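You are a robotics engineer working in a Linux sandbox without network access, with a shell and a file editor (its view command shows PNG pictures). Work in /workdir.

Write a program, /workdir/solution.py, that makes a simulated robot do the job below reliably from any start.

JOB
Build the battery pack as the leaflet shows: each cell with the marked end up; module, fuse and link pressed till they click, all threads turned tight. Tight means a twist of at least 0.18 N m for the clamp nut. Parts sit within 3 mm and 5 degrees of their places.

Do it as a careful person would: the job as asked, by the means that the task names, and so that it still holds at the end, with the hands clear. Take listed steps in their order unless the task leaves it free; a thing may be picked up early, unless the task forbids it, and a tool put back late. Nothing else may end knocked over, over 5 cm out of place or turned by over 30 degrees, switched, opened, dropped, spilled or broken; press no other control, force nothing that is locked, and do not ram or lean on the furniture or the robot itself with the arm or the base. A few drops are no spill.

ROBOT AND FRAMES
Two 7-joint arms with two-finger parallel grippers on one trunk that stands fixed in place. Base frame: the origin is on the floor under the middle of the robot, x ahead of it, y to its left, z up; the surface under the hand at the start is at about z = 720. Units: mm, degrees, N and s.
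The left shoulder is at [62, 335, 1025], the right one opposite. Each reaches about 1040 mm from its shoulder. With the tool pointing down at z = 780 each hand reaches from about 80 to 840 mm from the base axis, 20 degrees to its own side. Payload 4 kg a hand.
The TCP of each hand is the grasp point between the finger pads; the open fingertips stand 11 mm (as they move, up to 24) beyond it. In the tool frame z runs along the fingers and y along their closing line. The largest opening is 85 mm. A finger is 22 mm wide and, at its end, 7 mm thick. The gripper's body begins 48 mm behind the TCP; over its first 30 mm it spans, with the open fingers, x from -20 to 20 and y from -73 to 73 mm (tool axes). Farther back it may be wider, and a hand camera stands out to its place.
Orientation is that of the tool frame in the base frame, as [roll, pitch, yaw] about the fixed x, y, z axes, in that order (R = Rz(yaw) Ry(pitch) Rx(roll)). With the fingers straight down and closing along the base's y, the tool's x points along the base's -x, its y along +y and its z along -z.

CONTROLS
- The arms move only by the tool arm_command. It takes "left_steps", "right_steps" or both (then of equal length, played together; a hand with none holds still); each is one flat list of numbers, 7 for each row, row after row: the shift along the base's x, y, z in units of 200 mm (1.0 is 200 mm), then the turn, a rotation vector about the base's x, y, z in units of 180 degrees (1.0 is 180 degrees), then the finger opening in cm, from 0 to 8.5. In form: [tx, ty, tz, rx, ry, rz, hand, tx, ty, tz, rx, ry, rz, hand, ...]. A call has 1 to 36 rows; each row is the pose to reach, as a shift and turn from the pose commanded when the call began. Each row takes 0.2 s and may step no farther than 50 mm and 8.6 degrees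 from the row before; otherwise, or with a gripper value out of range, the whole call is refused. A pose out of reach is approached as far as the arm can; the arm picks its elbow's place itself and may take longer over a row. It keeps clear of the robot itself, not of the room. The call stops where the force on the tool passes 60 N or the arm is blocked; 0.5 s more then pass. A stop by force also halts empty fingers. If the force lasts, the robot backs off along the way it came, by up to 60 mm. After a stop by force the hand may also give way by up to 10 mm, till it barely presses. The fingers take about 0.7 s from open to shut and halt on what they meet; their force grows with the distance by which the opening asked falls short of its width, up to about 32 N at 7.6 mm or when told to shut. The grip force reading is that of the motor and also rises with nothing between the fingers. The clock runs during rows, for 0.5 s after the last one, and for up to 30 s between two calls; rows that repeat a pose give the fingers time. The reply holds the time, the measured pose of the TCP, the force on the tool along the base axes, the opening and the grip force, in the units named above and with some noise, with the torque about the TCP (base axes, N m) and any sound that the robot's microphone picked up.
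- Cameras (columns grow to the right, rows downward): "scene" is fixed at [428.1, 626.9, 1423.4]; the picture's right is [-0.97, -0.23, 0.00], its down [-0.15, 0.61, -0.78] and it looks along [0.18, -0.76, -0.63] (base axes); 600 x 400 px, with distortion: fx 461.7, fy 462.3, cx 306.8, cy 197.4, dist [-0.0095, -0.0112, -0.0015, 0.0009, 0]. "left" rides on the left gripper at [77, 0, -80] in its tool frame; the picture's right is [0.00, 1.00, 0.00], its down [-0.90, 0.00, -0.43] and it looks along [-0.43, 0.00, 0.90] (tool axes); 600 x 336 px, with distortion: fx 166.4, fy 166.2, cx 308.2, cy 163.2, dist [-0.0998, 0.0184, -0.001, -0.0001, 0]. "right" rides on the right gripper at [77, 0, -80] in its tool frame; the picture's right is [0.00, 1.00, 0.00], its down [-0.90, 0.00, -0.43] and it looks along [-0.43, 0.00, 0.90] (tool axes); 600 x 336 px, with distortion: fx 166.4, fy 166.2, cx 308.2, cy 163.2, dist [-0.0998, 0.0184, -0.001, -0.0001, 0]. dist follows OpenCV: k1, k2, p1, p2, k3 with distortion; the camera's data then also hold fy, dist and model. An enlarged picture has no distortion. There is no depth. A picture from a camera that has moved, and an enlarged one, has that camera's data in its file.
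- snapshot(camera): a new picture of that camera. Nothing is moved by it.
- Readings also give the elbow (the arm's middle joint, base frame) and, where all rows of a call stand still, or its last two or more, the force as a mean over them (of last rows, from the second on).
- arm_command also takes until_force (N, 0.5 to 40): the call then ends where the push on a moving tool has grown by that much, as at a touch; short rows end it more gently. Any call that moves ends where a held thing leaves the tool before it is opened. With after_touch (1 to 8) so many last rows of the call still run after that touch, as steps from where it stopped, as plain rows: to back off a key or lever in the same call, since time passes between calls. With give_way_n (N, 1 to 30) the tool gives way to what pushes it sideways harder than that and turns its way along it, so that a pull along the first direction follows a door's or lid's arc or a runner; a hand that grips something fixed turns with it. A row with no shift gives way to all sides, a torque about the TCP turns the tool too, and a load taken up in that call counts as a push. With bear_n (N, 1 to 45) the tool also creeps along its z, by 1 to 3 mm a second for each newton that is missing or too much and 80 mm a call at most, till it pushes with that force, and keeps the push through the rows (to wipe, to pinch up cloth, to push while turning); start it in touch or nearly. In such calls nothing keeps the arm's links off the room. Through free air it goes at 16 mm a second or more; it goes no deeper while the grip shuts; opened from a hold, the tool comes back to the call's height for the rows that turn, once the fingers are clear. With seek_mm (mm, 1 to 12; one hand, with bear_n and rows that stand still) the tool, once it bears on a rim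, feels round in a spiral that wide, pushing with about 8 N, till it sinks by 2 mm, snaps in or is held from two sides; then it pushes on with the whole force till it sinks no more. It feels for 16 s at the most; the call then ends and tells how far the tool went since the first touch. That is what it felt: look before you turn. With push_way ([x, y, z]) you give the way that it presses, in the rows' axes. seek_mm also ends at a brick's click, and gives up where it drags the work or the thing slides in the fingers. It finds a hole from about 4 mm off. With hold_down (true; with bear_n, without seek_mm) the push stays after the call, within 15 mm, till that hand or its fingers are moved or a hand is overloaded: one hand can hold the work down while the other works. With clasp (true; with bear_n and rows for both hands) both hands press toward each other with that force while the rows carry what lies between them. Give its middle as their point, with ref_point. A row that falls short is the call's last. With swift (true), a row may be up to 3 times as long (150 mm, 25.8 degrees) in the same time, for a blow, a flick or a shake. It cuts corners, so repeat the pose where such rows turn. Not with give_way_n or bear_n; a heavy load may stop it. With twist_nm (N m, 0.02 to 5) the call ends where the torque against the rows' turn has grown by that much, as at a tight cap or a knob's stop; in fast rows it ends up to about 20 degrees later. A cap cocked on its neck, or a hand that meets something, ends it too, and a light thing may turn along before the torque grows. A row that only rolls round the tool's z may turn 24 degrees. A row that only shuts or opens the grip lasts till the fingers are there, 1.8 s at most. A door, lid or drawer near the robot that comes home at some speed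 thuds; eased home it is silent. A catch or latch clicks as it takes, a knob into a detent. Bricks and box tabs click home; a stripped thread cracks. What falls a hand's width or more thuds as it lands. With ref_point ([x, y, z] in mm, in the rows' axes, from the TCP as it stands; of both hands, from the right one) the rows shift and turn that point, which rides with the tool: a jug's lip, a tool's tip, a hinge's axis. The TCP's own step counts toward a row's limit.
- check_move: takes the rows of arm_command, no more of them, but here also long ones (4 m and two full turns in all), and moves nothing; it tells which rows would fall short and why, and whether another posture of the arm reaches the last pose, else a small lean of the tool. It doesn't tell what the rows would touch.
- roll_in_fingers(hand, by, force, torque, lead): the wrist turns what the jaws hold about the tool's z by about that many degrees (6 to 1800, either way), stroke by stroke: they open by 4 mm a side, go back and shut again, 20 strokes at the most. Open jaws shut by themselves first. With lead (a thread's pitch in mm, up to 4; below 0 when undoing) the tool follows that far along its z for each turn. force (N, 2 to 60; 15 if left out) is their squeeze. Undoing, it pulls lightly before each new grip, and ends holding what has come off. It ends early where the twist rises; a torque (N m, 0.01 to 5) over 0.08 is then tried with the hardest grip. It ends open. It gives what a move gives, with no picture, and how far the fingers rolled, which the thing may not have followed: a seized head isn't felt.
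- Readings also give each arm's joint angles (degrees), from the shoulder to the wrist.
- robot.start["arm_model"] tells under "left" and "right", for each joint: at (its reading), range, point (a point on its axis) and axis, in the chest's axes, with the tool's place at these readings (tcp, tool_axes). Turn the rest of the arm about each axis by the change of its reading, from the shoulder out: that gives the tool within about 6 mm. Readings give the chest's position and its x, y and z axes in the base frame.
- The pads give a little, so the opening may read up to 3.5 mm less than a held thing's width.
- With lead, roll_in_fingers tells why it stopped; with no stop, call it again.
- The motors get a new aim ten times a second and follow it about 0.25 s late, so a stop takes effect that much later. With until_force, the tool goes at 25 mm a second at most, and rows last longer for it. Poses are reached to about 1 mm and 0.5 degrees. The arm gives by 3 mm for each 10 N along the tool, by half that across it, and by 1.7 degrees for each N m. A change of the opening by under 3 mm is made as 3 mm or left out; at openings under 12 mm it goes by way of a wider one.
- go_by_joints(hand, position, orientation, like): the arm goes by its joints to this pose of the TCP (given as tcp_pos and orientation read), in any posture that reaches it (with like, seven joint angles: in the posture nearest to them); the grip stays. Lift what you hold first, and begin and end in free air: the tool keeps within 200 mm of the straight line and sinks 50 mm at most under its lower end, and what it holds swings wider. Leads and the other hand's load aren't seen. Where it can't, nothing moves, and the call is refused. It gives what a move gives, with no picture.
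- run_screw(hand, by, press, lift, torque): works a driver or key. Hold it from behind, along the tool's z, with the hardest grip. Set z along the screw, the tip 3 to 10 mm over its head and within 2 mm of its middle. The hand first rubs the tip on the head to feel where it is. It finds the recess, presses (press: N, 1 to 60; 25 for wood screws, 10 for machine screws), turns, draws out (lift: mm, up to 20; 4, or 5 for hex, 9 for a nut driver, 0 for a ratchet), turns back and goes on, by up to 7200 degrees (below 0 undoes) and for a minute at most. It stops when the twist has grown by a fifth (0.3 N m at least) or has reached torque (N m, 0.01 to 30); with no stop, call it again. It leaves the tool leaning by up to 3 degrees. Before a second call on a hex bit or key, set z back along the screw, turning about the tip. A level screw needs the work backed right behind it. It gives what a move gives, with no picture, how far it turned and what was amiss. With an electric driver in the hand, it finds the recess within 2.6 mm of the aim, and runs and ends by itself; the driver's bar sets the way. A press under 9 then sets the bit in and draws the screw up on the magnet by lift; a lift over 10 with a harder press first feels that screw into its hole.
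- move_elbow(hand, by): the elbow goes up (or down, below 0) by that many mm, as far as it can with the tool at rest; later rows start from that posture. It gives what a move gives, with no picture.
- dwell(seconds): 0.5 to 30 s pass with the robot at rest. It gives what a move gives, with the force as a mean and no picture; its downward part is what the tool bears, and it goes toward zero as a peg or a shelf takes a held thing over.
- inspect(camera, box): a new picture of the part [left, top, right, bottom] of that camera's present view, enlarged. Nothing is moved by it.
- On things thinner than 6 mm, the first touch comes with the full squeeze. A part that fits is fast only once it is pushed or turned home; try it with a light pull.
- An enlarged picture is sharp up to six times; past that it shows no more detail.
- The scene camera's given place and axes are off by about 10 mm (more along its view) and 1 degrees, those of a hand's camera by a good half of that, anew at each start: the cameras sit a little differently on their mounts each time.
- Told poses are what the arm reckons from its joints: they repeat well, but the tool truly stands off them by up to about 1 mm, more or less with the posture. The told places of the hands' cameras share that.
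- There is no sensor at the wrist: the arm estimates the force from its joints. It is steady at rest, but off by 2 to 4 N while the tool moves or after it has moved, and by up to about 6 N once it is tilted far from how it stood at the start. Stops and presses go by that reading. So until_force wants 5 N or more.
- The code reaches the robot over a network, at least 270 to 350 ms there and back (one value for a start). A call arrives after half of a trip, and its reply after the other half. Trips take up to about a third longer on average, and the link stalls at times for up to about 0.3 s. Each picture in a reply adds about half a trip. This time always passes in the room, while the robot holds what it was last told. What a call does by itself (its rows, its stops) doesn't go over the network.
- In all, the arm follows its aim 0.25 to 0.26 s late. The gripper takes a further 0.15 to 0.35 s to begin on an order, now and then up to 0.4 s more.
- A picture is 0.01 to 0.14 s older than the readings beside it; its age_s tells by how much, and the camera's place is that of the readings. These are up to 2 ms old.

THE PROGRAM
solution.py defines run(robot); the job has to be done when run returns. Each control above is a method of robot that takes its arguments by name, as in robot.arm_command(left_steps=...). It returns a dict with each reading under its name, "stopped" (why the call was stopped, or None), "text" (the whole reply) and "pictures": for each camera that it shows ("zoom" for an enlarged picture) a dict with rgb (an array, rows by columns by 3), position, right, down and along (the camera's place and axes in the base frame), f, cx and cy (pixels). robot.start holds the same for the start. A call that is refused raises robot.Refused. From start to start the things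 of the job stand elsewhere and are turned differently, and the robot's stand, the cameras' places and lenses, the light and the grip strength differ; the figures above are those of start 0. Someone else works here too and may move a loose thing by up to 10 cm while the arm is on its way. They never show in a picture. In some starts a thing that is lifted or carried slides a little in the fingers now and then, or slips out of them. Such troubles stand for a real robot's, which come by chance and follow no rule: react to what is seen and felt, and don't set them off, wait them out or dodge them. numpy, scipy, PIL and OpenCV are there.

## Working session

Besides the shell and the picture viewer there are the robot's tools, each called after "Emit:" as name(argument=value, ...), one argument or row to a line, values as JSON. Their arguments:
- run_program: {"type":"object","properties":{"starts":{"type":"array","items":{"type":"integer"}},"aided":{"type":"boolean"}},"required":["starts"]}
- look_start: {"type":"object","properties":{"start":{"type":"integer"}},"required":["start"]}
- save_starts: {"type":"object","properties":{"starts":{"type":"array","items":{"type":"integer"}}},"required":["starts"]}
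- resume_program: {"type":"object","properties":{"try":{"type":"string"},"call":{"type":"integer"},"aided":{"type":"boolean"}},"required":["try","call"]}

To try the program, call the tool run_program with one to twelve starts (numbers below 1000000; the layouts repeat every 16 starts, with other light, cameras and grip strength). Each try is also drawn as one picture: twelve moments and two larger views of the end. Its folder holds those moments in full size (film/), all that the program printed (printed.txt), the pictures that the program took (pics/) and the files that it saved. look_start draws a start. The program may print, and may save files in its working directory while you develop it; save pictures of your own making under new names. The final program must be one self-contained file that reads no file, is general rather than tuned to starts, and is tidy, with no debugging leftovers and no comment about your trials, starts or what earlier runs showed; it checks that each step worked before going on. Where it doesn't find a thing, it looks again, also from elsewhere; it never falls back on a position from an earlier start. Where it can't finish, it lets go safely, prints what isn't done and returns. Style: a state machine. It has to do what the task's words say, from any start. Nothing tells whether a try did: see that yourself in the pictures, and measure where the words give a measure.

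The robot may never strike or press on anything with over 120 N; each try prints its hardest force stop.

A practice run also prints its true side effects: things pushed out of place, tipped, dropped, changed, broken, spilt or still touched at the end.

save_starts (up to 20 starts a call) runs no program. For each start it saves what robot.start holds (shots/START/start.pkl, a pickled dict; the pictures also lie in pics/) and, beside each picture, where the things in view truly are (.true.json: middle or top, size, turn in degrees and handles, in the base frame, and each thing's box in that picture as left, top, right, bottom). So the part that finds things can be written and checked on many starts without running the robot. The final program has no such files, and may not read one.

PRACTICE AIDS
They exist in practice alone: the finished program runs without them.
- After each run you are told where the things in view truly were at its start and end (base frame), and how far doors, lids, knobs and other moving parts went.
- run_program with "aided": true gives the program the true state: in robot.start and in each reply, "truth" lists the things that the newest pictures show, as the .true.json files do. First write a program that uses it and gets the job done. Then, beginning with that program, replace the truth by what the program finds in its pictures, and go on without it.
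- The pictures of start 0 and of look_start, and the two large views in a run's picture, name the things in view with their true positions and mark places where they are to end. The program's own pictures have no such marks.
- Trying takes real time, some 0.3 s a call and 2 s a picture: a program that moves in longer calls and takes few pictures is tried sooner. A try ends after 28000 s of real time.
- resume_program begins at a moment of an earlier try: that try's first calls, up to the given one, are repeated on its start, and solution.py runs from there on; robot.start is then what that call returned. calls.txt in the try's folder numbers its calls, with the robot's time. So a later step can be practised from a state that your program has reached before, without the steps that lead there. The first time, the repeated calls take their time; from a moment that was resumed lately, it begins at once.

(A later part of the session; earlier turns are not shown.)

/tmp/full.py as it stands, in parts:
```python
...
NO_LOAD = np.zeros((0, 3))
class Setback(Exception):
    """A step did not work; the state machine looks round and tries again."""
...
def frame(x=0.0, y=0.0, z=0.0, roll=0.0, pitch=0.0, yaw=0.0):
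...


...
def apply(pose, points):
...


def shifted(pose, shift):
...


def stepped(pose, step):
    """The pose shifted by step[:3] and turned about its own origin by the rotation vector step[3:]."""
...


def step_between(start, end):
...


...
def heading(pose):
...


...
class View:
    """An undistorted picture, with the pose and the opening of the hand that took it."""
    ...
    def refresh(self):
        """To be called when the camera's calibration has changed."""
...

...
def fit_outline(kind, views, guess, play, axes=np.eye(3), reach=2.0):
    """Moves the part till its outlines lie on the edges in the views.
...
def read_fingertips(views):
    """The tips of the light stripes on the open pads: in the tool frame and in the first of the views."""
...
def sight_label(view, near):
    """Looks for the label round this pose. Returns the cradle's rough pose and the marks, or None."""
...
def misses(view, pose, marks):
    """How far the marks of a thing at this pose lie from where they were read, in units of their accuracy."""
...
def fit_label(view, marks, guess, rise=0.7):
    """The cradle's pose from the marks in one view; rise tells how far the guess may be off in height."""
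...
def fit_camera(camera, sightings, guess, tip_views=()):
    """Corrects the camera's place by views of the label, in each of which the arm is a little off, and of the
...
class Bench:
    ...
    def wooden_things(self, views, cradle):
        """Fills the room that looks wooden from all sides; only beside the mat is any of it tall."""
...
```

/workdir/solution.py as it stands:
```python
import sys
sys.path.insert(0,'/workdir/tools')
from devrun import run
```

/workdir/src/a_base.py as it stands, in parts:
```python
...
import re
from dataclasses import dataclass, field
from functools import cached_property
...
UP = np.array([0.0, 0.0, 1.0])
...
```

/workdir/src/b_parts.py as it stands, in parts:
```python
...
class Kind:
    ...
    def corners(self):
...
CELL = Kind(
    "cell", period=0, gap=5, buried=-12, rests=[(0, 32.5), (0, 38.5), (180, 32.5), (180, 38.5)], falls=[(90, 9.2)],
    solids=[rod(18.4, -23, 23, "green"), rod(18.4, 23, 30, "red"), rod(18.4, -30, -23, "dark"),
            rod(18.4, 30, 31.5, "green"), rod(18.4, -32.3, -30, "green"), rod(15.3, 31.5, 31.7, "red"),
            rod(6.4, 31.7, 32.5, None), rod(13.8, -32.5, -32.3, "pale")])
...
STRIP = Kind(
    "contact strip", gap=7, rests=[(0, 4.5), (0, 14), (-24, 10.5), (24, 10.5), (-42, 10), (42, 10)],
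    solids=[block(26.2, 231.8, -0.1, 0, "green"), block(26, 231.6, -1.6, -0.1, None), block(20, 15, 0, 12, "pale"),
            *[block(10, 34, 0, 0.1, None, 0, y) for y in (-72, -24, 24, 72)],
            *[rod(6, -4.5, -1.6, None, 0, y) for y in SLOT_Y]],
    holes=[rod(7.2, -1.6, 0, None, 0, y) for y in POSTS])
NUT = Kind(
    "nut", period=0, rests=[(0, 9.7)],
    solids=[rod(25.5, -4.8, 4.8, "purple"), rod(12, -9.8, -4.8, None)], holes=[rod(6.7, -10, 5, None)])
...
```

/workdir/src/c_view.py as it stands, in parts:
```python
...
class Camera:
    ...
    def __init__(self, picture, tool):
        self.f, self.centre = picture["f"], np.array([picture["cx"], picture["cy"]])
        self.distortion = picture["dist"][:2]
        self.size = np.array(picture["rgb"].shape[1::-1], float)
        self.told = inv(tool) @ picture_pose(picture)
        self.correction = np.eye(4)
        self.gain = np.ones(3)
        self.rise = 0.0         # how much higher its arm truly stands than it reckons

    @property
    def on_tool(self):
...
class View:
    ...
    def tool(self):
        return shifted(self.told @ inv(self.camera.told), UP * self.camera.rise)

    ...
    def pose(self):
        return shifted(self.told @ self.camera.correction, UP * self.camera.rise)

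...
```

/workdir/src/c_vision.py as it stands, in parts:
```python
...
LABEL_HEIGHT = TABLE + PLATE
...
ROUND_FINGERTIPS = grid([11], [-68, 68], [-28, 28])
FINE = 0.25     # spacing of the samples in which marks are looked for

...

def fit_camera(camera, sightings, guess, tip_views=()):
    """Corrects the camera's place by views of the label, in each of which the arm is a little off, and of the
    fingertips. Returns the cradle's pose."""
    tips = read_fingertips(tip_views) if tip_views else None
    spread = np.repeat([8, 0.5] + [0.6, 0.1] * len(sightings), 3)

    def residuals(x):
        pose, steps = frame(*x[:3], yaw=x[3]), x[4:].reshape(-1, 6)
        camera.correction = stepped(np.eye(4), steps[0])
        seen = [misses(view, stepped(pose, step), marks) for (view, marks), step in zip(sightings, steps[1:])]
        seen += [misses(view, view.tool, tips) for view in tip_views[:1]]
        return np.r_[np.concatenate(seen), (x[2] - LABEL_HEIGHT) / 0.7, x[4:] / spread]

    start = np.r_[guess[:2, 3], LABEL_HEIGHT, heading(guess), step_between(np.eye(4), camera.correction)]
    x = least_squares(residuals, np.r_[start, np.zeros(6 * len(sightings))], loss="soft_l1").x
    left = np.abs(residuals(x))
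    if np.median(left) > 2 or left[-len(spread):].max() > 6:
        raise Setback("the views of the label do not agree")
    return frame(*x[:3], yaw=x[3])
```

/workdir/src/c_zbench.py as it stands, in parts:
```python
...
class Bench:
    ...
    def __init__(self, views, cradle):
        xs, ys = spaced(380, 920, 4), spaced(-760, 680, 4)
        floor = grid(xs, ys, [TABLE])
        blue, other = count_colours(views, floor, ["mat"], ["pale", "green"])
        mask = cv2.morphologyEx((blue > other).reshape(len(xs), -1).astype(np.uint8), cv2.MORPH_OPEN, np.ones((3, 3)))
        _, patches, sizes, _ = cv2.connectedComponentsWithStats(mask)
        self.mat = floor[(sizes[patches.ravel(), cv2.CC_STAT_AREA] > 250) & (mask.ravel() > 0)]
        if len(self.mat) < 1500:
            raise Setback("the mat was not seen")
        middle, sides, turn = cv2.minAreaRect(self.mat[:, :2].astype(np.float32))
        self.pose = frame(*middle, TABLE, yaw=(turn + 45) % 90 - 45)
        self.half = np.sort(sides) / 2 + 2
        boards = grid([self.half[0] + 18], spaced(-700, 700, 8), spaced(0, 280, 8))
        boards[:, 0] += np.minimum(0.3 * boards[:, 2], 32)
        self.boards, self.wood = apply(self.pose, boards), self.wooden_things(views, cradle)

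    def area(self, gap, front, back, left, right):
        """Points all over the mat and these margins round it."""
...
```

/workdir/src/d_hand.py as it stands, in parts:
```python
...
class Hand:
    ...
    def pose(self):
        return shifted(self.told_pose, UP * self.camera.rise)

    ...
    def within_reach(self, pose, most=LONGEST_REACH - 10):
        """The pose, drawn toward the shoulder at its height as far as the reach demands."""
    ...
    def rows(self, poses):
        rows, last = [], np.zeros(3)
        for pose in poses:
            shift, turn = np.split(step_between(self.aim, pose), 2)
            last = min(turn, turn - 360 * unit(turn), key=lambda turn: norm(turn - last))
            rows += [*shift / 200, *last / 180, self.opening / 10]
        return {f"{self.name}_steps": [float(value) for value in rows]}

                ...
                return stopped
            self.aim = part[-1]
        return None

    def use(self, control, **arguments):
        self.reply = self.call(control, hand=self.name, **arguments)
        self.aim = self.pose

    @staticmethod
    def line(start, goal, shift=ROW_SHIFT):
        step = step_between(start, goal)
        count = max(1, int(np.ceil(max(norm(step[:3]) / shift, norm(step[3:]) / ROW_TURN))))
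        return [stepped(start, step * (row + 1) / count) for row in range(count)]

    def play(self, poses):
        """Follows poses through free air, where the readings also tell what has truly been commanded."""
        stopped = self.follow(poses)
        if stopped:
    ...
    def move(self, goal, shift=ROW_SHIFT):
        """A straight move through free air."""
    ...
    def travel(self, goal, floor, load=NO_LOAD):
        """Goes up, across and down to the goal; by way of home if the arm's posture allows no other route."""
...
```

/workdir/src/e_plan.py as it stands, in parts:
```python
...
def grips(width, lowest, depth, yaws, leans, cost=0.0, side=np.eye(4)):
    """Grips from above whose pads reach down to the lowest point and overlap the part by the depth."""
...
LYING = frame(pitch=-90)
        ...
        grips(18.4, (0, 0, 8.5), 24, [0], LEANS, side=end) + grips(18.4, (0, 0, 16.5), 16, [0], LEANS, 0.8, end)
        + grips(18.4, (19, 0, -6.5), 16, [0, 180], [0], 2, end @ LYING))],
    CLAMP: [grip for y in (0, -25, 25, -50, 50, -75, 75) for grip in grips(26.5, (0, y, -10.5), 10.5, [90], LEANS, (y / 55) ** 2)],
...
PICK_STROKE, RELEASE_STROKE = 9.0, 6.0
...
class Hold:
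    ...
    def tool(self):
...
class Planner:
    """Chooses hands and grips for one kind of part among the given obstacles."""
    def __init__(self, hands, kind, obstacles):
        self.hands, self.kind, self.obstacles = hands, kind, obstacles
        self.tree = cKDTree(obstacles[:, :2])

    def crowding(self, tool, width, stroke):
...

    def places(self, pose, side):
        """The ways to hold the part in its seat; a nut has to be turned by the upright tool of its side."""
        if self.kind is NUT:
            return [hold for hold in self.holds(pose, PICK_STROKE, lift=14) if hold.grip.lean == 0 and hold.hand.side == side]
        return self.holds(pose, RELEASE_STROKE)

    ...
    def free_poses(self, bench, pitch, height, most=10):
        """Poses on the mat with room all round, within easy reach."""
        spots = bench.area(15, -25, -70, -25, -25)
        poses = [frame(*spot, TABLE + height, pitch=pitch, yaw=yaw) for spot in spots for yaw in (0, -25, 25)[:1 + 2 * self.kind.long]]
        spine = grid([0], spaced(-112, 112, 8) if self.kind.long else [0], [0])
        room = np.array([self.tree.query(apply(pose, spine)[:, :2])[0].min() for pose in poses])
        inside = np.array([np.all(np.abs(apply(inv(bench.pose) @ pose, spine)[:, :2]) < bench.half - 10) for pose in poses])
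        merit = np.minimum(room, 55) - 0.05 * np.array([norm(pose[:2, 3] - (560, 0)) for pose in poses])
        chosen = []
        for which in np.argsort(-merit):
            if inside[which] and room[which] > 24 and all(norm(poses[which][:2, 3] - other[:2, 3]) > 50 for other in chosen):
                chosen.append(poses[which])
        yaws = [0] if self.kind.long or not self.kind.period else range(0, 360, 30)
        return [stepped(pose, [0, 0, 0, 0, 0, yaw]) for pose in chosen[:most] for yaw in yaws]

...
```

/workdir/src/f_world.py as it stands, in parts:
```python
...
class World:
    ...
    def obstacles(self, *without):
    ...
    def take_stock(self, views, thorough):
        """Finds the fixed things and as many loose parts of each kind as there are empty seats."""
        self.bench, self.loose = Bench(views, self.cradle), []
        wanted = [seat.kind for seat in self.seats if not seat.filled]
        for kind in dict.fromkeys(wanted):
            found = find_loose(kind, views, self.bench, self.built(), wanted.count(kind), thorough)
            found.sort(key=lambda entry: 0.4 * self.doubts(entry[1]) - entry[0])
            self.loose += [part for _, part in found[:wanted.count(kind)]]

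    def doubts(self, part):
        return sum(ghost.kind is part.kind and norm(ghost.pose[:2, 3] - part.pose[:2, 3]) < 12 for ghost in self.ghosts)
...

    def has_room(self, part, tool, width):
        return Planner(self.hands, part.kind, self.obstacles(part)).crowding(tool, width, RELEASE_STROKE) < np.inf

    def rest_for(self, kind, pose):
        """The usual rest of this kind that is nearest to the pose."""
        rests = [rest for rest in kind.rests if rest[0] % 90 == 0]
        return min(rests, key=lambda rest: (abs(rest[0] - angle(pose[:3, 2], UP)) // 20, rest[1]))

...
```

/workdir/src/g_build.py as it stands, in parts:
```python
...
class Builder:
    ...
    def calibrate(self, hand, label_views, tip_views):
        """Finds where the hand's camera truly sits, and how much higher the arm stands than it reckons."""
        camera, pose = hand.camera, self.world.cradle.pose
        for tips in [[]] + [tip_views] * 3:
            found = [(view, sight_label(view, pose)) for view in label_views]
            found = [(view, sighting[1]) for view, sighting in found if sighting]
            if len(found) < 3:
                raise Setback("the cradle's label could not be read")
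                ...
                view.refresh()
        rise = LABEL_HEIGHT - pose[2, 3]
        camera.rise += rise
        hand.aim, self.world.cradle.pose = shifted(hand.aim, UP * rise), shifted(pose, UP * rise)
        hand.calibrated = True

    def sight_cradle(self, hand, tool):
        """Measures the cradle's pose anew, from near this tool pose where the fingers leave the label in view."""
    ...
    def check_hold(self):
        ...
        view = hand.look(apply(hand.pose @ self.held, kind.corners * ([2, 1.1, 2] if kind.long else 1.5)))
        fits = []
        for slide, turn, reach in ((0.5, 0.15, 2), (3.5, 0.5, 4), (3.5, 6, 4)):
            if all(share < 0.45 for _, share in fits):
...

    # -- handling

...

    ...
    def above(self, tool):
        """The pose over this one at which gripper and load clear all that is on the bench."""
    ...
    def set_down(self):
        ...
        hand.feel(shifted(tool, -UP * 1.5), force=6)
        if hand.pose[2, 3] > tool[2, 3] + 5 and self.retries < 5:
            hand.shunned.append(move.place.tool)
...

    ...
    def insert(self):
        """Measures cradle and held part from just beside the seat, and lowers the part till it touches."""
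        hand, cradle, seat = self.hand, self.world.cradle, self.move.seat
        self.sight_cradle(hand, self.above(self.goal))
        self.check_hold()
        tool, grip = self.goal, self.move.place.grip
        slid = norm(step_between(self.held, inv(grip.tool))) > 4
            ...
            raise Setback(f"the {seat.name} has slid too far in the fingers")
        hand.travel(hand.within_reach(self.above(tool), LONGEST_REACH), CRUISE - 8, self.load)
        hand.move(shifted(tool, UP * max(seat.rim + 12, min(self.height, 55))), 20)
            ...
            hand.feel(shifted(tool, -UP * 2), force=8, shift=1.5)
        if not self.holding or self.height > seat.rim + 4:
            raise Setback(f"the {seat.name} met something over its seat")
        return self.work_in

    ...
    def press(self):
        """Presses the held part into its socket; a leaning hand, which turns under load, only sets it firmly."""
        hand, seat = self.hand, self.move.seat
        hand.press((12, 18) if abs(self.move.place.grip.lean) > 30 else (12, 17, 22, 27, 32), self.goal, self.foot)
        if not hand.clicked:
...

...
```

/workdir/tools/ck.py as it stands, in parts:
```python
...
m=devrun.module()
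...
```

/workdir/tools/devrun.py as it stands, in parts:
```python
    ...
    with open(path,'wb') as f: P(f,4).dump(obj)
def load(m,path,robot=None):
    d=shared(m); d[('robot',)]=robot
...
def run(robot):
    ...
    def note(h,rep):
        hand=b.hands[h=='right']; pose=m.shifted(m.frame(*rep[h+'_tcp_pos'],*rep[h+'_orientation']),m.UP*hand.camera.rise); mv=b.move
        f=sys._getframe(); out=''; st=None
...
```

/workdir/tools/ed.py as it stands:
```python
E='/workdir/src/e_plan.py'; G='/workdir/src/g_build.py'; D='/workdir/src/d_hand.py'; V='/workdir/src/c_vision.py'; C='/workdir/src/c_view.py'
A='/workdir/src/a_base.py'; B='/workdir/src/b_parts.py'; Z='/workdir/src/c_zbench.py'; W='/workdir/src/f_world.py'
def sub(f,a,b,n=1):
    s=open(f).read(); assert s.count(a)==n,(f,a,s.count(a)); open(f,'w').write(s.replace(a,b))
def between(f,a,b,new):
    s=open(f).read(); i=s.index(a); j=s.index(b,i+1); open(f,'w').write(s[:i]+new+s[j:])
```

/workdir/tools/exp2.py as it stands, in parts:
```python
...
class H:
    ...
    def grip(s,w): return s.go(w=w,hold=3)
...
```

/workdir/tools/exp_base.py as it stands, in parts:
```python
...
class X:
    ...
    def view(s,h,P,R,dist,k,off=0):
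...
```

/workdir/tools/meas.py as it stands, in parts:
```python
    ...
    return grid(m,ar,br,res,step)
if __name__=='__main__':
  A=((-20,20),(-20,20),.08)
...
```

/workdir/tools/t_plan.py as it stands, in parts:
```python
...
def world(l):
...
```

```bash
cd /workdir; cat tools/py tools/ck.py; cat > /tmp/off.py <<'P'
import sys,glob,pickle
sys.path.insert(0,'/workdir/tools')
from ck import *
import devrun, numpy as np
for run in sorted(glob.glob('/workdir/runs/041_start*')):
    rows={}
    for f in glob.glob(run+'/fits/*_[op]*.pkl'):
        d=devrun.load(m,f)
        if not d['truth'] or d['kind'].long: continue
        v=m.View.__new__(m.View); v.__dict__.update(d['views'][0])
        if len(d['views'])>1: continue
        if d['who']=='check_hold' and d['play'][0]>1: continue
        k=d['kind']; c=m.apply(d['r'][0],(k.corners.min(0)+k.corners.max(0))/2); e=c-d['truth']['centre']
        if np.linalg.norm(e)>8 or d['who'] not in('check_hold','confirm'): continue
        rows.setdefault((round(v.camera.f,2),round(v.camera.centre[0],2),round(float(v.camera.told[0,3]),3),tuple(v.camera.gain.round(3))),[]).append((d['who'],v.tool,e,v.camera.rise))
    for key,r in rows.items():
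        side='L' if np.mean([t[1,3] for w,t,e,_ in r if w=='confirm'] or [0])>0 else 'R'
        for who in('check_hold','confirm'):
            q=[(t,e) for w,t,e,_ in r if w==who]
            if len(q)<3: continue
            A=np.vstack([np.c_[np.eye(3),t[:3,:2]] for t,e in q]); y=np.concatenate([e for t,e in q])
            x=np.linalg.lstsq(np.vstack([A,0.2*np.eye(5)]),np.r_[y,np.zeros(5)],rcond=None)[0]
            print(run[-3:],side,who[:5],len(q),'base',x[:3].round(1),'tool',x[3:].round(1),'res %.1f'%np.std(A@x-y),'rise %.1f'%r[0][3])
P
tools/py /tmp/off.py
```

```text
#!/bin/bash
# py FILE : runs a scratch script with the tools on the path
PYTHONPATH=$PYTHONPATH:/workdir/tools python3 "$@"
"""from ck import * ; b=ck('020_start3',353)"""
import sys,glob; sys.path.insert(0,'/workdir/tools')
import devrun, numpy as np, time
m=devrun.module()
def ck(run,call):
    b,name=devrun.load(m,glob.glob('/workdir/runs/%s*/ck/%d.pkl'%(run,call))[0]); return b
432 R check 11 base [ 0.1 -0.3  0.3] tool [ 0.5 -0.4] res 0.7 rise 0.5
432 R confi 10 base [-0.2 -0.3  0.2] tool [ 0.1 -0.4] res 0.5 rise 0.5
432 L check 8 base [-0.1 -0.1 -0. ] tool [-0.9 -1.6] res 1.1 rise 0.4
432 L confi 7 base [-1.4  0.2 -0.1] tool [ 0.7 -1.7] res 0.8 rise 0.4
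433 L check 8 base [ 1.3 -0.6 -0.1] tool [ 0.7 -0.1] res 0.6 rise 0.5
433 L confi 8 base [1.1 0.4 0. ] tool [ 0.8 -0.1] res 0.5 rise 0.5
433 R check 9 base [ 0.7 -0.8  0.3] tool [ 0.9 -0.2] res 0.5 rise 0.6
433 R confi 6 base [ 0.7 -0.4  0.1] tool [0.1 0.1] res 0.4 rise 0.6
434 R check 5 base [-0.7  0.8  0.4] tool [ 0.1 -0.3] res 0.6 rise 1.6
434 R confi 3 base [-0.8  0.8  0.2] tool [-0.2 -0.4] res 0.2 rise 1.6
434 L check 9 base [-0.5 -0.6 -0.3] tool [-0.9 -2.2] res 0.9 rise 0.7
434 L confi 8 base [-0.6  0.4  0.1] tool [-0.5 -1.4] res 0.6 rise 0.7
436 R check 9 base [-0.  -0.5 -0.3] tool [-0.2 -0. ] res 0.4 rise -0.2
436 R confi 7 base [-0.2 -0.4  0.3] tool [-0.2  0.4] res 0.4 rise -0.2
436 L check 9 base [-0.7 -2.2  0.2] tool [-1.1  0.6] res 1.0 rise 0.6
436 L confi 9 base [-0.2 -1.   0.5] tool [-0.6  1.2] res 0.8 rise 0.6
437 L check 7 base [0.  0.9 0.2] tool [-0.5 -0.7] res 0.7 rise 0.7
437 L confi 6 base [-0.   1.5  0.5] tool [-0.5 -0.3] res 0.2 rise 0.7
438 L check 10 base [-1.5  0.1  0.1] tool [-2.2 -0.4] res 0.6 rise 0.6
438 L confi 10 base [-1.7  0.6  0.5] tool [-1.1 -0.4] res 0.4 rise 0.6
438 R check 7 base [-0.7  0.5  0.1] tool [-0.3 -0.6] res 0.6 rise 0.2
438 R confi 5 base [-0.2  0.8  0.2] tool [-0.9 -0.4] res 0.3 rise 0.2
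439 L check 10 base [-0.6 -1.8 -0.3] tool [-1.1  1.1] res 1.0 rise 0.7
439 L confi 8 base [-0.7 -1.4  0.4] tool [-0.4  1.2] res 0.7 rise 0.7
439 R check 11 base [-0.9 -0.4  0.5] tool [-0.6  0.6] res 0.7 rise 0.4
439 R confi 7 base [-0.6 -0.2  0.3] tool [-0.4  0.5] res 0.3 rise 0.4
440 L check 7 base [ 2.3 -0.1 -0.1] tool [ 1.1 -0.4] res 0.6 rise 0.6
440 L confi 6 base [2.5 0.2 0. ] tool [1.  0.1] res 0.5 rise 0.6
440 R check 12 base [0.6 0.1 0.4] tool [0.7 0.1] res 1.0 rise 0.0
440 R confi 10 base [0.9 0.  0.1] tool [0.2 0. ] res 0.2 rise 0.0
443 L check 3 base [-0.1 -0.5 -0.8] tool [-3.1 -1.3] res 0.2 rise 0.4
443 L confi 3 base [-0.7  0.8  0.3] tool [-0.4 -0.4] res 0.1 rise 0.4
443 L check 10 base [-0.3  0.5  0. ] tool [-0.1 -0.2] res 0.5 rise 1.2
443 L confi 8 base [-0.2  0.5  0.4] tool [-0.5  0. ] res 0.3 rise 1.2
444 R check 6 base [ 0.1 -0.4  0.5] tool [0.1 0.8] res 0.9 rise 0.7
444 R confi 4 base [ 0.3 -0.2  0.1] tool [0.  0.4] res 0.2 rise 0.7
444 L check 16 base [ 1.7 -1.7 -0. ] tool [1.1 0.8] res 0.6 rise 0.4
444 L confi 11 base [ 1.4 -1.4 -0.2] tool [0.9 0.9] res 0.4 rise 0.4
445 L check 12 base [ 2.  -0.6  0.1] tool [2.6 0.2] res 0.7 rise 0.4
445 L confi 9 base [ 2.2 -0.3  0.1] tool [1.5 0.3] res 0.5 rise 0.4
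447 L check 10 base [ 0.4  1.2 -0.3] tool [ 0.3 -1.3] res 0.8 rise 0.2
447 L confi 9 base [ 0.5  1.9 -0.2] tool [ 0.5 -1. ] res 0.6 rise 0.2
447 R check 7 base [0.1 0.2 0. ] tool [ 0.4 -0.2] res 0.4 rise 0.4
447 R confi 5 base [0.3 0.2 0.1] tool [ 0.1 -0.1] res 0.3 rise 0.4
```

```bash
cd /workdir; cat tools/calload.py; cat runs/041_start445/pics/019_zoom.json 2>/dev/null | head -c 900; ls runs/041_start445/pics | head -50 | tr '\n' ' '; ls runs/041_start445/ck | sort -n | head -3
```

```text
import sys,glob; sys.path.insert(0,'/workdir/tools')
import devrun,dev,numpy as np
m=devrun.module(); g=vars(m)
def view(x):
    v=m.View.__new__(m.View); v.__dict__.update(x); return v
def loadall():
    out=[]
    for f in sorted(glob.glob('/workdir/runs/028_*/cal.pkl')):
        d=devrun.load(m,f)
        for h in('left','right'):
            e=d[h]; out.append(dict(run=f.split('/')[-2][-3:],hand=h,labels=[view(x) for x in e['labels']],pads={k:view(x) for k,x in e.items() if isinstance(k,tuple) and k[0]!='joints'},joints=[e['joints',k] for k in range(5)],near=e['near'],cradle=e['cradle'],truth=d['truth']))
    return out
{"position": [641.1, 80.4, 946.7], "right": [-0.002, 1.0, -0.0036], "down": [0.8144, 0.0037, 0.5804], "along": [0.5804, -0.0018, -0.8144], "f": 365.7, "cx": 299.6, "cy": 223.7, "age_s": 0.027}000_left.json 000_left.png 000_right.json 000_right.png 000_scene.json 000_scene.png 009_zoom.json 009_zoom.png 012_zoom.json 012_zoom.png 016_zoom.json 016_zoom.png 019_zoom.json 019_zoom.png 023_zoom.json 023_zoom.png 024_zoom.json 024_zoom.png 025_zoom.json 025_zoom.png 028_zoom.json 028_zoom.png 029_zoom.json 029_zoom.png 031_zoom.json 031_zoom.png 034_zoom.json 034_zoom.png 035_zoom.json 035_zoom.png 036_zoom.json 036_zoom.png 040_zoom.json 040_zoom.png 041_zoom.json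 041_zoom.png 042_zoom.json 042_zoom.png 046_zoom.json 046_zoom.png 047_zoom.json 047_zoom.png 048_zoom.json 048_zoom.png 052_zoom.json 052_zoom.png 056_zoom.json 056_zoom.png 062_zoom.json 062_zoom.png 89.pkl
98.pkl
106.pkl
```

```bash
cd /workdir; python3 - <<'P'
import json,glob
for f in sorted(glob.glob('runs/041_start445/pics/*_zoom.json'))[:44]:
    d=json.load(open(f)); print(f[-13:-10],d['position'],round(d['f']),end=' | ')
P
awk '$4=="inspect"{printf "%s ",$1}' runs/041_start445/calls.txt | cut -c1-200
```

```text
009 [524.7, 399.4, 990.9] 213 | 012 [524.8, 129.5, 991.2] 213 | 016 [562.6, 40.1, 957.1] 213 | 019 [641.1, 80.4, 946.7] 366 | 023 [639.1, 83.6, 946.8] 213 | 024 [639.1, 83.6, 946.8] 505 | 025 [639.1, 83.6, 946.8] 328 | 028 [621.9, -36.3, 932.2] 213 | 029 [621.8, -36.3, 932.1] 437 | 031 [621.8, -36.3, 932.0] 328 | 034 [702.1, 60.6, 973.7] 213 | 035 [702.0, 60.5, 973.7] 292 | 036 [702.0, 60.5, 973.8] 328 | 040 [682.4, 165.8, 991.0] 213 | 041 [682.4, 165.8, 991.0] 350 | 042 [682.4, 165.7, 991.0] 328 | 046 [654.1, 92.9, 986.4] 213 | 047 [654.1, 92.9, 986.3] 554 | 048 [654.1, 92.9, 986.3] 328 | 052 [656.0, 159.0, 1008.2] 213 | 056 [695.3, 410.6, 1008.2] 213 | 062 [523.4, -399.0, 988.6] 213 | 066 [524.0, -129.4, 988.5] 213 | 069 [560.9, -39.5, 953.8] 213 | 073 [600.4, 63.7, 943.7] 213 | 074 [600.4, 63.7, 943.8] 562 | 075 [600.4, 63.7, 943.8] 320 | 078 [566.7, 153.5, 929.0] 213 | 079 [566.7, 153.5, 929.1] 423 | 081 [566.7, 153.5, 929.1] 320 | 084 [648.1, 86.0, 971.3] 213 | 085 [648.1, 86.0, 971.4] 282 | 086 [648.1, 86.0, 971.5] 320 | 090 [681.8, 5.5, 988.8] 213 | 091 [681.8, 5.6, 988.7] 353 | 092 [681.8, 5.5, 988.7] 320 | 096 [651.5, 80.9, 983.4] 213 | 097 [651.5, 80.9, 983.5] 553 | 098 [651.5, 80.9, 983.5] 320 | 002 [677.2, 517.7, 1002.9] 213 | 005 [558.2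, 532.5, 974.8] 213 | 010 [548.4, -398.6, 988.2] 213 | 013 [548.2, -128.7, 988.6] 213 | 016 [585.8, -38.8, 954.1] 213 | 7 10 13 16 19 20 21 24 25 26 29 30 31 34 35 36 39 40 41 44 47 52 55 58 61 62 63 66 67 68 71 72 73 76 77 78 81 82 83 86 89 94 101 102 112 113 123 124 134 152 155 158 161 164 167 170 173 176 179 182 187
```

```bash
cd /workdir; PYTHONPATH=tools python3 - <<'P'
from ed import *
sub(C,'''        self.rise = 0.0         # how much higher its arm truly stands than it reckons

''','''        self.offset = np.eye(4)     # the true tool in the frame that its arm reckons
        self.rise = 0.0             # and how much higher that arm stands

    def true_tool(self, told):
        return shifted(told @ self.offset, UP * self.rise)

''')
sub(C,"return shifted(self.told @ inv(self.camera.told), UP * self.camera.rise)","return self.camera.true_tool(self.told @ inv(self.camera.told))")
sub(C,"return shifted(self.told @ self.camera.correction, UP * self.camera.rise)","return self.tool @ self.camera.on_tool")
sub(D,"return shifted(self.told_pose, UP * self.camera.rise)","return self.camera.true_tool(self.told_pose)")
sub(D,'''        rows, last = [], np.zeros(3)
        for pose in poses:
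            shift, turn = np.split(step_between(self.aim, pose), 2)''','''        rows, last, told = [], np.zeros(3), inv(self.camera.offset)
        for pose in poses:
            shift, turn = np.split(step_between(self.aim @ told, pose @ told), 2)''')
between(V,"    spread = np.repeat([8, 0.5]","    left = np.abs",'''    spread = np.repeat([8, 0.5] + OFFSET + EACH * len(sightings), 3)

    def residuals(x):
        pose, steps = frame(*x[:3], yaw=x[3]), x[4:].reshape(-1, 6)
        camera.correction, camera.offset = (stepped(np.eye(4), step) for step in steps[:2])
        seen = [misses(view, stepped(pose, step), marks) for (view, marks), step in zip(sightings, steps[2:])]
        seen += [misses(view, view.tool, tips) for view in tip_views[:1]]
        return np.r_[np.concatenate(seen), (x[2] - LABEL_HEIGHT) / 0.7, x[4:] / spread]

    start = np.r_[guess[:2, 3], LABEL_HEIGHT, heading(guess), step_between(np.eye(4), camera.correction)]
    x = least_squares(residuals, np.r_[start, np.zeros(6 + 6 * len(sightings))], loss="soft_l1").x
''')
sub(V,"FINE = 0.25 ","OFFSET, EACH = [1.5, 0.01], [0.5, 0.1]\nFINE = 0.25 ")
P
sed -i 's/^def load(m,path,robot=None):/def load(m,path,robot=None):\n    m.Camera.offset=np.eye(4)/' tools/devrun.py
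sed -i "s/pose=m.shifted(m.frame(\*rep\[h+'_tcp_pos'\],\*rep\[h+'_orientation'\]),m.UP\*hand.camera.rise)/pose=hand.camera.true_tool(m.frame(*rep[h+'_tcp_pos'],*rep[h+'_orientation']))/" tools/devrun.py
cat > /tmp/recal.py <<'P'
import sys,glob,json,copy,re
from ck import *
from PIL import Image
from multiprocessing import Pool
def pic(f):
    d=json.load(open(f)); d['rgb']=np.array(Image.open(f[:-4]+'png').convert('RGB')); return d
def one(run):
    out=[]
    first=min(int(f.split('/')[-1][:-4]) for f in glob.glob(run+'/ck/*.pkl'))
    b=devrun.load(m,run+'/ck/%d.pkl'%first)[0]
    fs=sorted([f for f in glob.glob(run+'/pics/*_zoom.json') if len(f.split('/')[-1])==13])
    js=[json.load(open(f)) for f in fs[:60]]
    trip=[i for i in range(len(js)-2) if js[i]['f']<230 and np.linalg.norm(np.subtract(js[i]['position'],js[i+2]['position']))<1][:10]
    fits=[devrun.load(m,f) for f in glob.glob(run+'/fits/*_[op]*.pkl')]
    for hand,tr in zip(b.hands,(trip[:5],trip[5:])):
        old=hand.camera; res=[]
        for off,each in CONF:
            m.OFFSET,m.EACH=off,each
            cam=copy.deepcopy(old); cam.rise=0; cam.offset=np.eye(4)
            labels=[m.View(pic(fs[i+1]),cam,85) for i in tr]; tips=[m.View(pic(fs[i+2]),cam,85) for i in tr]
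            pose=b.world.cradle.pose
            for k in range(2):
                found=[(v,m.sight_label(v,pose)) for v in labels]; found=[(v,s[1]) for v,s in found if s]
                pose=m.fit_camera(cam,found,pose,tips)
                for v in labels: v.refresh()
            r=np.array([m.step_between(pose,m.fit_label(v,mk,pose,10))[:3] for v,mk in found])
            cam.rise=732-pose[2,3]
            E={'check_hold':[],'confirm':[],'two':[]}
            for d in fits:
                c0=d['views'][0]['camera']
                if not d['truth'] or not np.allclose(c0.gain,old.gain) or d['who'] not in('check_hold','confirm') or (d['who']=='check_hold' and d['play'][0]>1): continue
                k=d['kind']
                if k.long and len(d['views'])==1: continue
                vs=[]
                for x in d['views']:
                    v=m.View.__new__(m.View); v.__dict__.update(x); v.camera=cam; vs.append(v)
                g=d['r'][0]; play=d['play']
                if d['who']=='check_hold':
                    v0=m.View.__new__(m.View); v0.__dict__.update(d['views'][0]); g=vs[0].tool@m.inv(v0.tool)@g
                p,sh=m.fit_outline(k,vs,g,play,*d['a'][:1] if d['who']=='check_hold' else ())
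                e=m.apply(p,(k.corners.min(0)+k.corners.max(0))/2)-d['truth']['centre']
                if np.linalg.norm(e)<9: E['two' if len(vs)>1 else d['who']].append(e)
            A=np.array(E['check_hold']+E['confirm']).reshape(-1,3)
            res.append((np.sqrt((r**2).mean()),np.sqrt(A[:,:2].var(0).sum()) if len(A)>5 else np.nan,np.sqrt(np.mean([e[2]**2 for e in E['two']])) if E['two'] else np.nan,cam.offset[:3,3],A.mean(0) if len(A) else np.zeros(3)))
        out.append((run[-3:],hand.name[0],res))
    return out
CONF=[([0.01,0.01],[0.6,0.1]),([1.5,0.01],[0.5,0.1]),([1.5,0.25],[0.5,0.1])]
if __name__=='__main__':
    R=[x for o in Pool(4).map(one,sorted(glob.glob('/workdir/runs/041_start*'))) for x in o]
    for n,h,res in R: print(n,h,' | '.join('lab %.2f sd %.2f z %.1f t%s mean%s'%(a,b,c,t.round(1),mu[:2].round(1)) for a,b,c,t,mu in res))
    print(np.nanmean([[r[:3] for r in res] for _,_,res in R],axis=0))
P
nproc; time OMP_NUM_THREADS=1 tools/py /tmp/recal.py 2>&1 | tail -40
```

```text
2
432 l lab 0.62 sd 2.06 z nan t[-0.  0. -0.] mean[-0.2 -0. ] | lab 0.33 sd 1.09 z nan t[ 0.1  1.2 -1.2] mean[-0.7  0.3] | lab 0.33 sd 1.12 z nan t[ 0.   1.2 -1.2] mean[-0.6  0.3]
432 r lab 0.35 sd 0.96 z 0.9 t[-0.  0. -0.] mean[ 0.1 -0.2] | lab 0.32 sd 0.91 z 0.4 t[-0.4  0.  -0.2] mean[-0.  -0.2] | lab 0.32 sd 0.92 z 0.4 t[-0.4 -0.  -0.2] mean[-0.  -0.2]
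433 l lab 0.58 sd 1.21 z 1.3 t[-0. -0. -0.] mean[ 1.4 -0.2] | lab 0.22 sd 0.74 z 0.8 t[-1.2 -0.1 -1.2] mean[1.1 0.2] | lab 0.21 sd 0.78 z 0.9 t[-1.2 -0.2 -1.1] mean[1.1 0.3]
433 r lab 0.28 sd 0.82 z 1.0 t[-0. -0. -0.] mean[ 0.7 -0.5] | lab 0.12 sd 0.75 z 0.4 t[-0.6 -0.4 -0.4] mean[ 0.6 -0.7] | lab 0.12 sd 0.75 z 0.4 t[-0.6 -0.4 -0.4] mean[ 0.6 -0.7]
434 l lab 0.58 sd 1.91 z 0.8 t[-0.  0. -0.] mean[-0.9  0.5] | lab 0.16 sd 0.94 z 0.2 t[-0.   1.4 -1.1] mean[-1.   0.3] | lab 0.16 sd 0.90 z 0.2 t[ 0.1  1.5 -1.1] mean[-0.9  0.3]
434 r lab 0.29 sd 0.59 z 1.4 t[ 0.  0. -0.] mean[-0.7  0.9] | lab 0.14 sd 0.75 z 0.7 t[ 0.4  0.3 -1.1] mean[-0.7  0.5] | lab 0.14 sd 0.74 z 0.7 t[ 0.4  0.4 -1.1] mean[-0.7  0.5]
436 l lab 0.65 sd 1.98 z nan t[ 0. -0. -0.] mean[-0.9 -1.7] | lab 0.20 sd 1.04 z nan t[ 0.8 -1.  -1.2] mean[-0.8 -1.3] | lab 0.21 sd 1.03 z nan t[ 0.9 -1.  -1.2] mean[-0.8 -1.3]
436 r lab 0.15 sd 0.66 z 0.2 t[ 0. -0.  0.] mean[-0.1 -0.6] | lab 0.11 sd 0.62 z 0.3 t[ 0.  -0.   0.4] mean[-0.  -0.5] | lab 0.11 sd 0.64 z 0.2 t[-0.   0.   0.5] mean[-0.  -0.5]
437 l lab 0.45 sd nan z nan t[ 0.  0. -0.] mean[0.2 0.7] | lab 0.17 sd nan z nan t[ 0.4  0.9 -1.4] mean[-0.   0.5] | lab 0.18 sd nan z nan t[ 0.5  1.  -1.4] mean[-0.   0.5]
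437 r lab 0.41 sd 0.91 z nan t[ 0.  0. -0.] mean[-0.1  1.3] | lab 0.13 sd 0.66 z nan t[ 0.6  0.7 -0.5] mean[-0.1  0.9] | lab 0.13 sd 0.66 z nan t[ 0.5  0.8 -0.5] mean[-0.1  0.9]
438 l lab 0.58 sd 1.69 z 4.1 t[ 0. -0. -0.] mean[-1.9  0.8] | lab 0.17 sd 0.66 z 0.5 t[ 1.5  0.3 -1.3] mean[-1.8  0.5] | lab 0.17 sd 0.66 z 0.5 t[ 1.5  0.4 -1.2] mean[-1.8  0.5]
438 r lab 0.29 sd 0.97 z 0.8 t[ 0.  0. -0.] mean[-0.6  0.7] | lab 0.12 sd 0.77 z 0.4 t[ 0.8  0.3 -0.2] mean[-0.4  0.6] | lab 0.13 sd 0.76 z 0.4 t[ 0.7  0.4 -0.2] mean[-0.4  0.5]
439 l lab 0.75 sd 1.86 z 3.4 t[ 0. -0. -0.] mean[-0.9 -1.9] | lab 0.22 sd 0.83 z 0.3 t[ 0.7 -1.2 -1.4] mean[-1.  -1.4] | lab 0.22 sd 0.84 z 0.3 t[ 0.6 -1.2 -1.4] mean[-1.  -1.4]
439 r lab 0.23 sd 0.82 z 0.6 t[ 0. -0.  0.] mean[-0.7 -0.6] | lab 0.08 sd 0.47 z 0.3 t[ 0.6 -0.4 -0.2] mean[-0.8 -0.4] | lab 0.08 sd 0.47 z 0.3 t[ 0.6 -0.4 -0.2] mean[-0.8 -0.4]
440 l lab 0.53 sd 1.14 z 0.1 t[-0. -0. -0.] mean[ 2.5 -0.2] | lab 0.18 sd 0.66 z 0.2 t[-1.3  0.1 -0.8] mean[2.3 0.2] | lab 0.18 sd 0.68 z 0.2 t[-1.3  0.1 -0.8] mean[2.3 0.2]
440 r lab 0.19 sd 0.87 z 0.7 t[-0. -0. -0.] mean[0.8 0.1] | lab 0.08 sd 0.59 z 0.2 t[-0.6 -0.   0.1] mean[0.7 0.1] | lab 0.08 sd 0.60 z 0.2 t[-0.6 -0.1  0. ] mean[0.7 0.1]
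443 l lab 0.35 sd 1.43 z 0.1 t[ 0.  0. -0.] mean[-1.1  0.5] | lab 0.20 sd 0.75 z 0.1 t[ 0.6  0.5 -0.8] mean[-1.   0.5] | lab 0.19 sd 0.77 z 0.1 t[ 0.5  0.5 -0.8] mean[-1.   0.5]
443 r lab 0.23 sd 0.58 z 0.5 t[-0.  0. -0.] mean[-0.5  0.4] | lab 0.16 sd 0.66 z 0.4 t[ 0.1  0.1 -1. ] mean[-0.5  0.3] | lab 0.16 sd 0.65 z 0.4 t[ 0.1  0.1 -1. ] mean[-0.5  0.3]
444 l lab 0.62 sd 1.36 z 2.3 t[-0. -0. -0.] mean[ 1.5 -2. ] | lab 0.16 sd 0.58 z 0.2 t[-0.9 -0.9 -0.9] mean[ 1.4 -1.4] | lab 0.16 sd 0.59 z 0.3 t[-1.1 -1.  -0.8] mean[ 1.4 -1.3]
444 r lab 0.25 sd 0.80 z 1.5 t[-0. -0. -0.] mean[ 0.4 -0.5] | lab 0.10 sd 0.63 z 0.6 t[-0.2 -0.6 -0.5] mean[ 0.2 -0.4] | lab 0.10 sd 0.63 z 0.6 t[-0.2 -0.6 -0.5] mean[ 0.2 -0.4]
445 l lab 1.00 sd 2.04 z 6.0 t[-0. -0. -0.] mean[ 2.6 -0.6] | lab 0.29 sd 0.60 z 0.7 t[-2.  -0.4 -1.5] mean[ 2.  -0.4] | lab 0.28 sd 0.61 z 0.7 t[-2.  -0.5 -1.5] mean[ 2.  -0.4]
445 r lab 0.39 sd nan z nan t[-0. -0. -0.] mean[ 1.1 -1.7] | lab 0.16 sd nan z nan t[-0.9 -0.3 -0.5] mean[ 1.2 -2. ] | lab 0.16 sd nan z nan t[-0.9 -0.3 -0.5] mean[ 1.2 -2. ]
447 l lab 0.56 sd 1.66 z nan t[-0.  0. -0.] mean[0.9 1.6] | lab 0.23 sd 0.85 z nan t[-0.1  1.2 -0.9] mean[0.3 1.6] | lab 0.23 sd 0.87 z nan t[-0.2  1.2 -0.8] mean[0.3 1.7]
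447 r lab 0.19 sd 0.46 z 0.5 t[-0.  0. -0.] mean[0.3 0.1] | lab 0.16 sd 0.43 z 0.4 t[-0.3  0.1 -0. ] mean[0.2 0.2] | lab 0.16 sd 0.43 z 0.5 t[-0.2  0.  -0. ] mean[0.2 0.2]
[[0.44 1.22 1.45]
 [0.18 0.73 0.4 ]
 [0.17 0.73 0.41]]
real	3m10.634s
user	5m55.210s
sys	0m14.875s
```

```bash
cd /workdir; PYTHONPATH=tools python3 - <<'P'
from ed import *
sub(V,"OFFSET, EACH = [1.5, 0.01], [0.5, 0.1]\n","")
between(V,"def fit_camera(","    left = np.abs",'''def fit_camera(camera, sightings, guess, tip_views=()):
    """Finds the camera's place on its tool, and the tool's on its arm. Returns the cradle's pose.

    It takes views of the label, in each of which the arm is a little off, and of the fingertips.
    """
    tips = read_fingertips(tip_views) if tip_views else None
    spread = np.repeat([1.5, 8, 0.5] + [0.5, 0.1] * len(sightings), 3)

    def residuals(x):
        pose, steps = frame(*x[:3], yaw=x[3]), x[7:].reshape(-1, 6)
        camera.offset, camera.correction = frame(*x[4:7]), stepped(np.eye(4), steps[0])
        seen = [misses(view, stepped(pose, step), marks) for (view, marks), step in zip(sightings, steps[1:])]
        seen += [misses(view, view.tool, tips) for view in tip_views[:1]]
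        return np.r_[np.concatenate(seen), (x[2] - LABEL_HEIGHT) / 0.7, x[4:] / spread]

    start = np.r_[guess[:2, 3], LABEL_HEIGHT, heading(guess), 0, 0, 0, step_between(np.eye(4), camera.correction)]
    x = least_squares(residuals, np.r_[start, np.zeros(6 * len(sightings))], loss="soft_l1").x
''')
sub(G,'''        rise = LABEL_HEIGHT - pose[2, 3]
        camera.rise += rise
        hand.aim, self.world.cradle.pose = shifted(hand.aim, UP * rise), shifted(pose, UP * rise)
        hand.calibrated = True
''','''        camera.rise = LABEL_HEIGHT - pose[2, 3]
        hand.aim, self.world.cradle.pose = hand.pose, shifted(pose, UP * camera.rise)
        hand.calibrated = True
''')
# check_hold
between(G,"        fits = []\n        for slide","    # -- handling",'''        best, least = None, -1.0
        for slide, turn, reach in ((0.5, 0.15, 2), (3.5, 0.5, 4), (3.5, 6, 4)):
            if least < (0.6 if kind is CELL else 1):
                play = [slide, 0.1, slide, 0.05, turn, 0.05]
                pose, share = fit_outline(kind, [view], view.tool @ self.held, play, view.tool[:3, :3], reach)
                if best is None or share > max(least, 0.45):
                    best, least = pose, share + 0.15
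        self.held = inv(view.tool) @ best

''')
# re-plan the spin
between(G,"        tool, grip = self.goal, self.move.place.grip","        hand.travel(hand.within_reach(self.above(tool)",'''        within = self.world.spin_for(self.move, self.held)
        if within is not None:
            self.move.within = within
        elif norm(step_between(self.held, inv(self.move.place.grip.tool))) > 4:
            self.retries += 2
            raise Setback(f"the {seat.name} has slid too far in the fingers")
        tool = self.goal
''')
sub(G,'''seat.rim + 4:
            raise Setback(f"the {seat.name} met something''','''seat.rim + 4:
            hand.shunned.append(tool)
            raise Setback(f"the {seat.name} met something''')
sub(G,"hand, cradle, seat = self.hand, self.world.cradle, self.move.seat\n        self.sight_cradle(hand, self.above(self.goal))","hand, seat = self.hand, self.move.seat\n        self.sight_cradle(hand, self.above(self.goal))")
between(W,"    def has_room(","    def rest_for",'''    def spin_for(self, move, held):
        """The pose in its seat to which the part is brought most easily as it sits in the fingers, or None."""
        hold = replace(move.place, grip=replace(move.place.grip, tool=inv(held)))
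        planner = Planner(self.hands, move.part.kind, self.obstacles(move.part))
        for hand, cost in [(hold.hand, 0)]:
            pass
        holds = planner.places(self.cradle.pose @ move.within, hold.hand.side, [hold])
        return inv(self.cradle.pose) @ holds[0].pose if holds else None

'''.replace('''        for hand, cost in [(hold.hand, 0)]:
            pass
''',''))
sub(A,"from dataclasses import dataclass, field","from dataclasses import dataclass, field, replace")
between(E,"    def places(self","    @staticmethod\n    def direct",'''    def places(self, pose, side, like=None):
        """The ways to hold the part in its seat; a nut has to be turned by the upright tool of its side."""
        if self.kind is not NUT:
            return self.holds(pose, RELEASE_STROKE, like)
        holds = self.holds(pose, PICK_STROKE, like, lift=14)
        return [hold for hold in holds if hold.grip.lean == 0 and hold.hand.side == side]

''')
# unseen ground
sub(W,'''            self.loose += [part for _, part in found[:wanted.count(kind)]]
''','''            self.loose += [part for _, part in found[:wanted.count(kind)]]
        self.bench.covered = np.vstack([NO_LOAD] + [part.points for part in self.loose if part.kind is STRIP])
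''')
sub(Z,'''        self.boards, self.wood = apply(self.pose, boards), self.wooden_things(views, cradle)
''','''        self.boards, self.wood = apply(self.pose, boards), self.wooden_things(views, cradle)
        self.covered = NO_LOAD      # points under which something may lie unseen
''')
sub(E,"        room = np.array([self.tree.query(apply(pose, spine)[:, :2])[0].min() for pose in poses])",
"        tree = cKDTree(np.vstack([self.obstacles, bench.covered])[:, :2])\n        room = np.array([tree.query(apply(pose, spine)[:, :2])[0].min() for pose in poses])")
sub(E,"        self.tree = cKDTree(obstacles[:, :2])\n","")
sub(G,"if hand.pose[2, 3] > tool[2, 3] + 5 and self.retries < 5:","if hand.pose[2, 3] > tool[2, 3] + 2.5 + 0.5 * self.retries and self.retries < 5:")
sub(E,"grips(18.4, (19, 0, -6.5), 16, [0, 180], [0], 2, end @ LYING))],","grips(18.4, (19, 0, -6.5), 16, [0, 180], (0, -25, 25), 2, end @ LYING))],")
P
sed -i 's/NO_LOAD/NO_POINTS/g' src/*.py; grep -n "NO_LOAD" tools/*.py; tools/build.sh; cat tools/opt.sh; cat tools/opt.json
```

```text
undefined set()
unused []
self attrs unknown {'__dict__'}
2050 lines; over 120: 16
#!/bin/bash
# usage: opt.sh [stop N] [resume RUN CALL]; also installs the dev solution.py
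python3 - "$@" <<'P'
import sys,json,re
a=sys.argv[1:]; o={}
if 'stop' in a: o['stop']=int(a[a.index('stop')+1])
if 'patch' in a: o['patch']=a[a.index('patch')+1]
if 'setbacks' in a: o['setbacks']=int(a[a.index('setbacks')+1])
if 'as' in a: o['as']=a[a.index('as')+1]
if 'resume' in a: o['resume']=a[a.index('resume')+1]; o['call']=int(a[a.index('resume')+2])
s=open('/workdir/src/g_build.py').read(); o['states']=re.findall(r'    def (\w+)\(self\)',s[s.index('# -- states'):])
json.dump(o,open('/workdir/tools/opt.json','w'))
open('/workdir/solution.py','w').write("import sys\nsys.path.insert(0,'/workdir/tools')\nfrom devrun import run\n")
P
{"states": ["unfold", "survey", "choose", "examine", "fetch", "hand_over", "set_down", "draw_cradle", "insert", "work_in", "screw_on", "tighten", "press", "release", "check_seat", "press_home", "recover", "finish"]}
```

```bash
cd /workdir
tools/opt.sh
```

```text
(no output)
```

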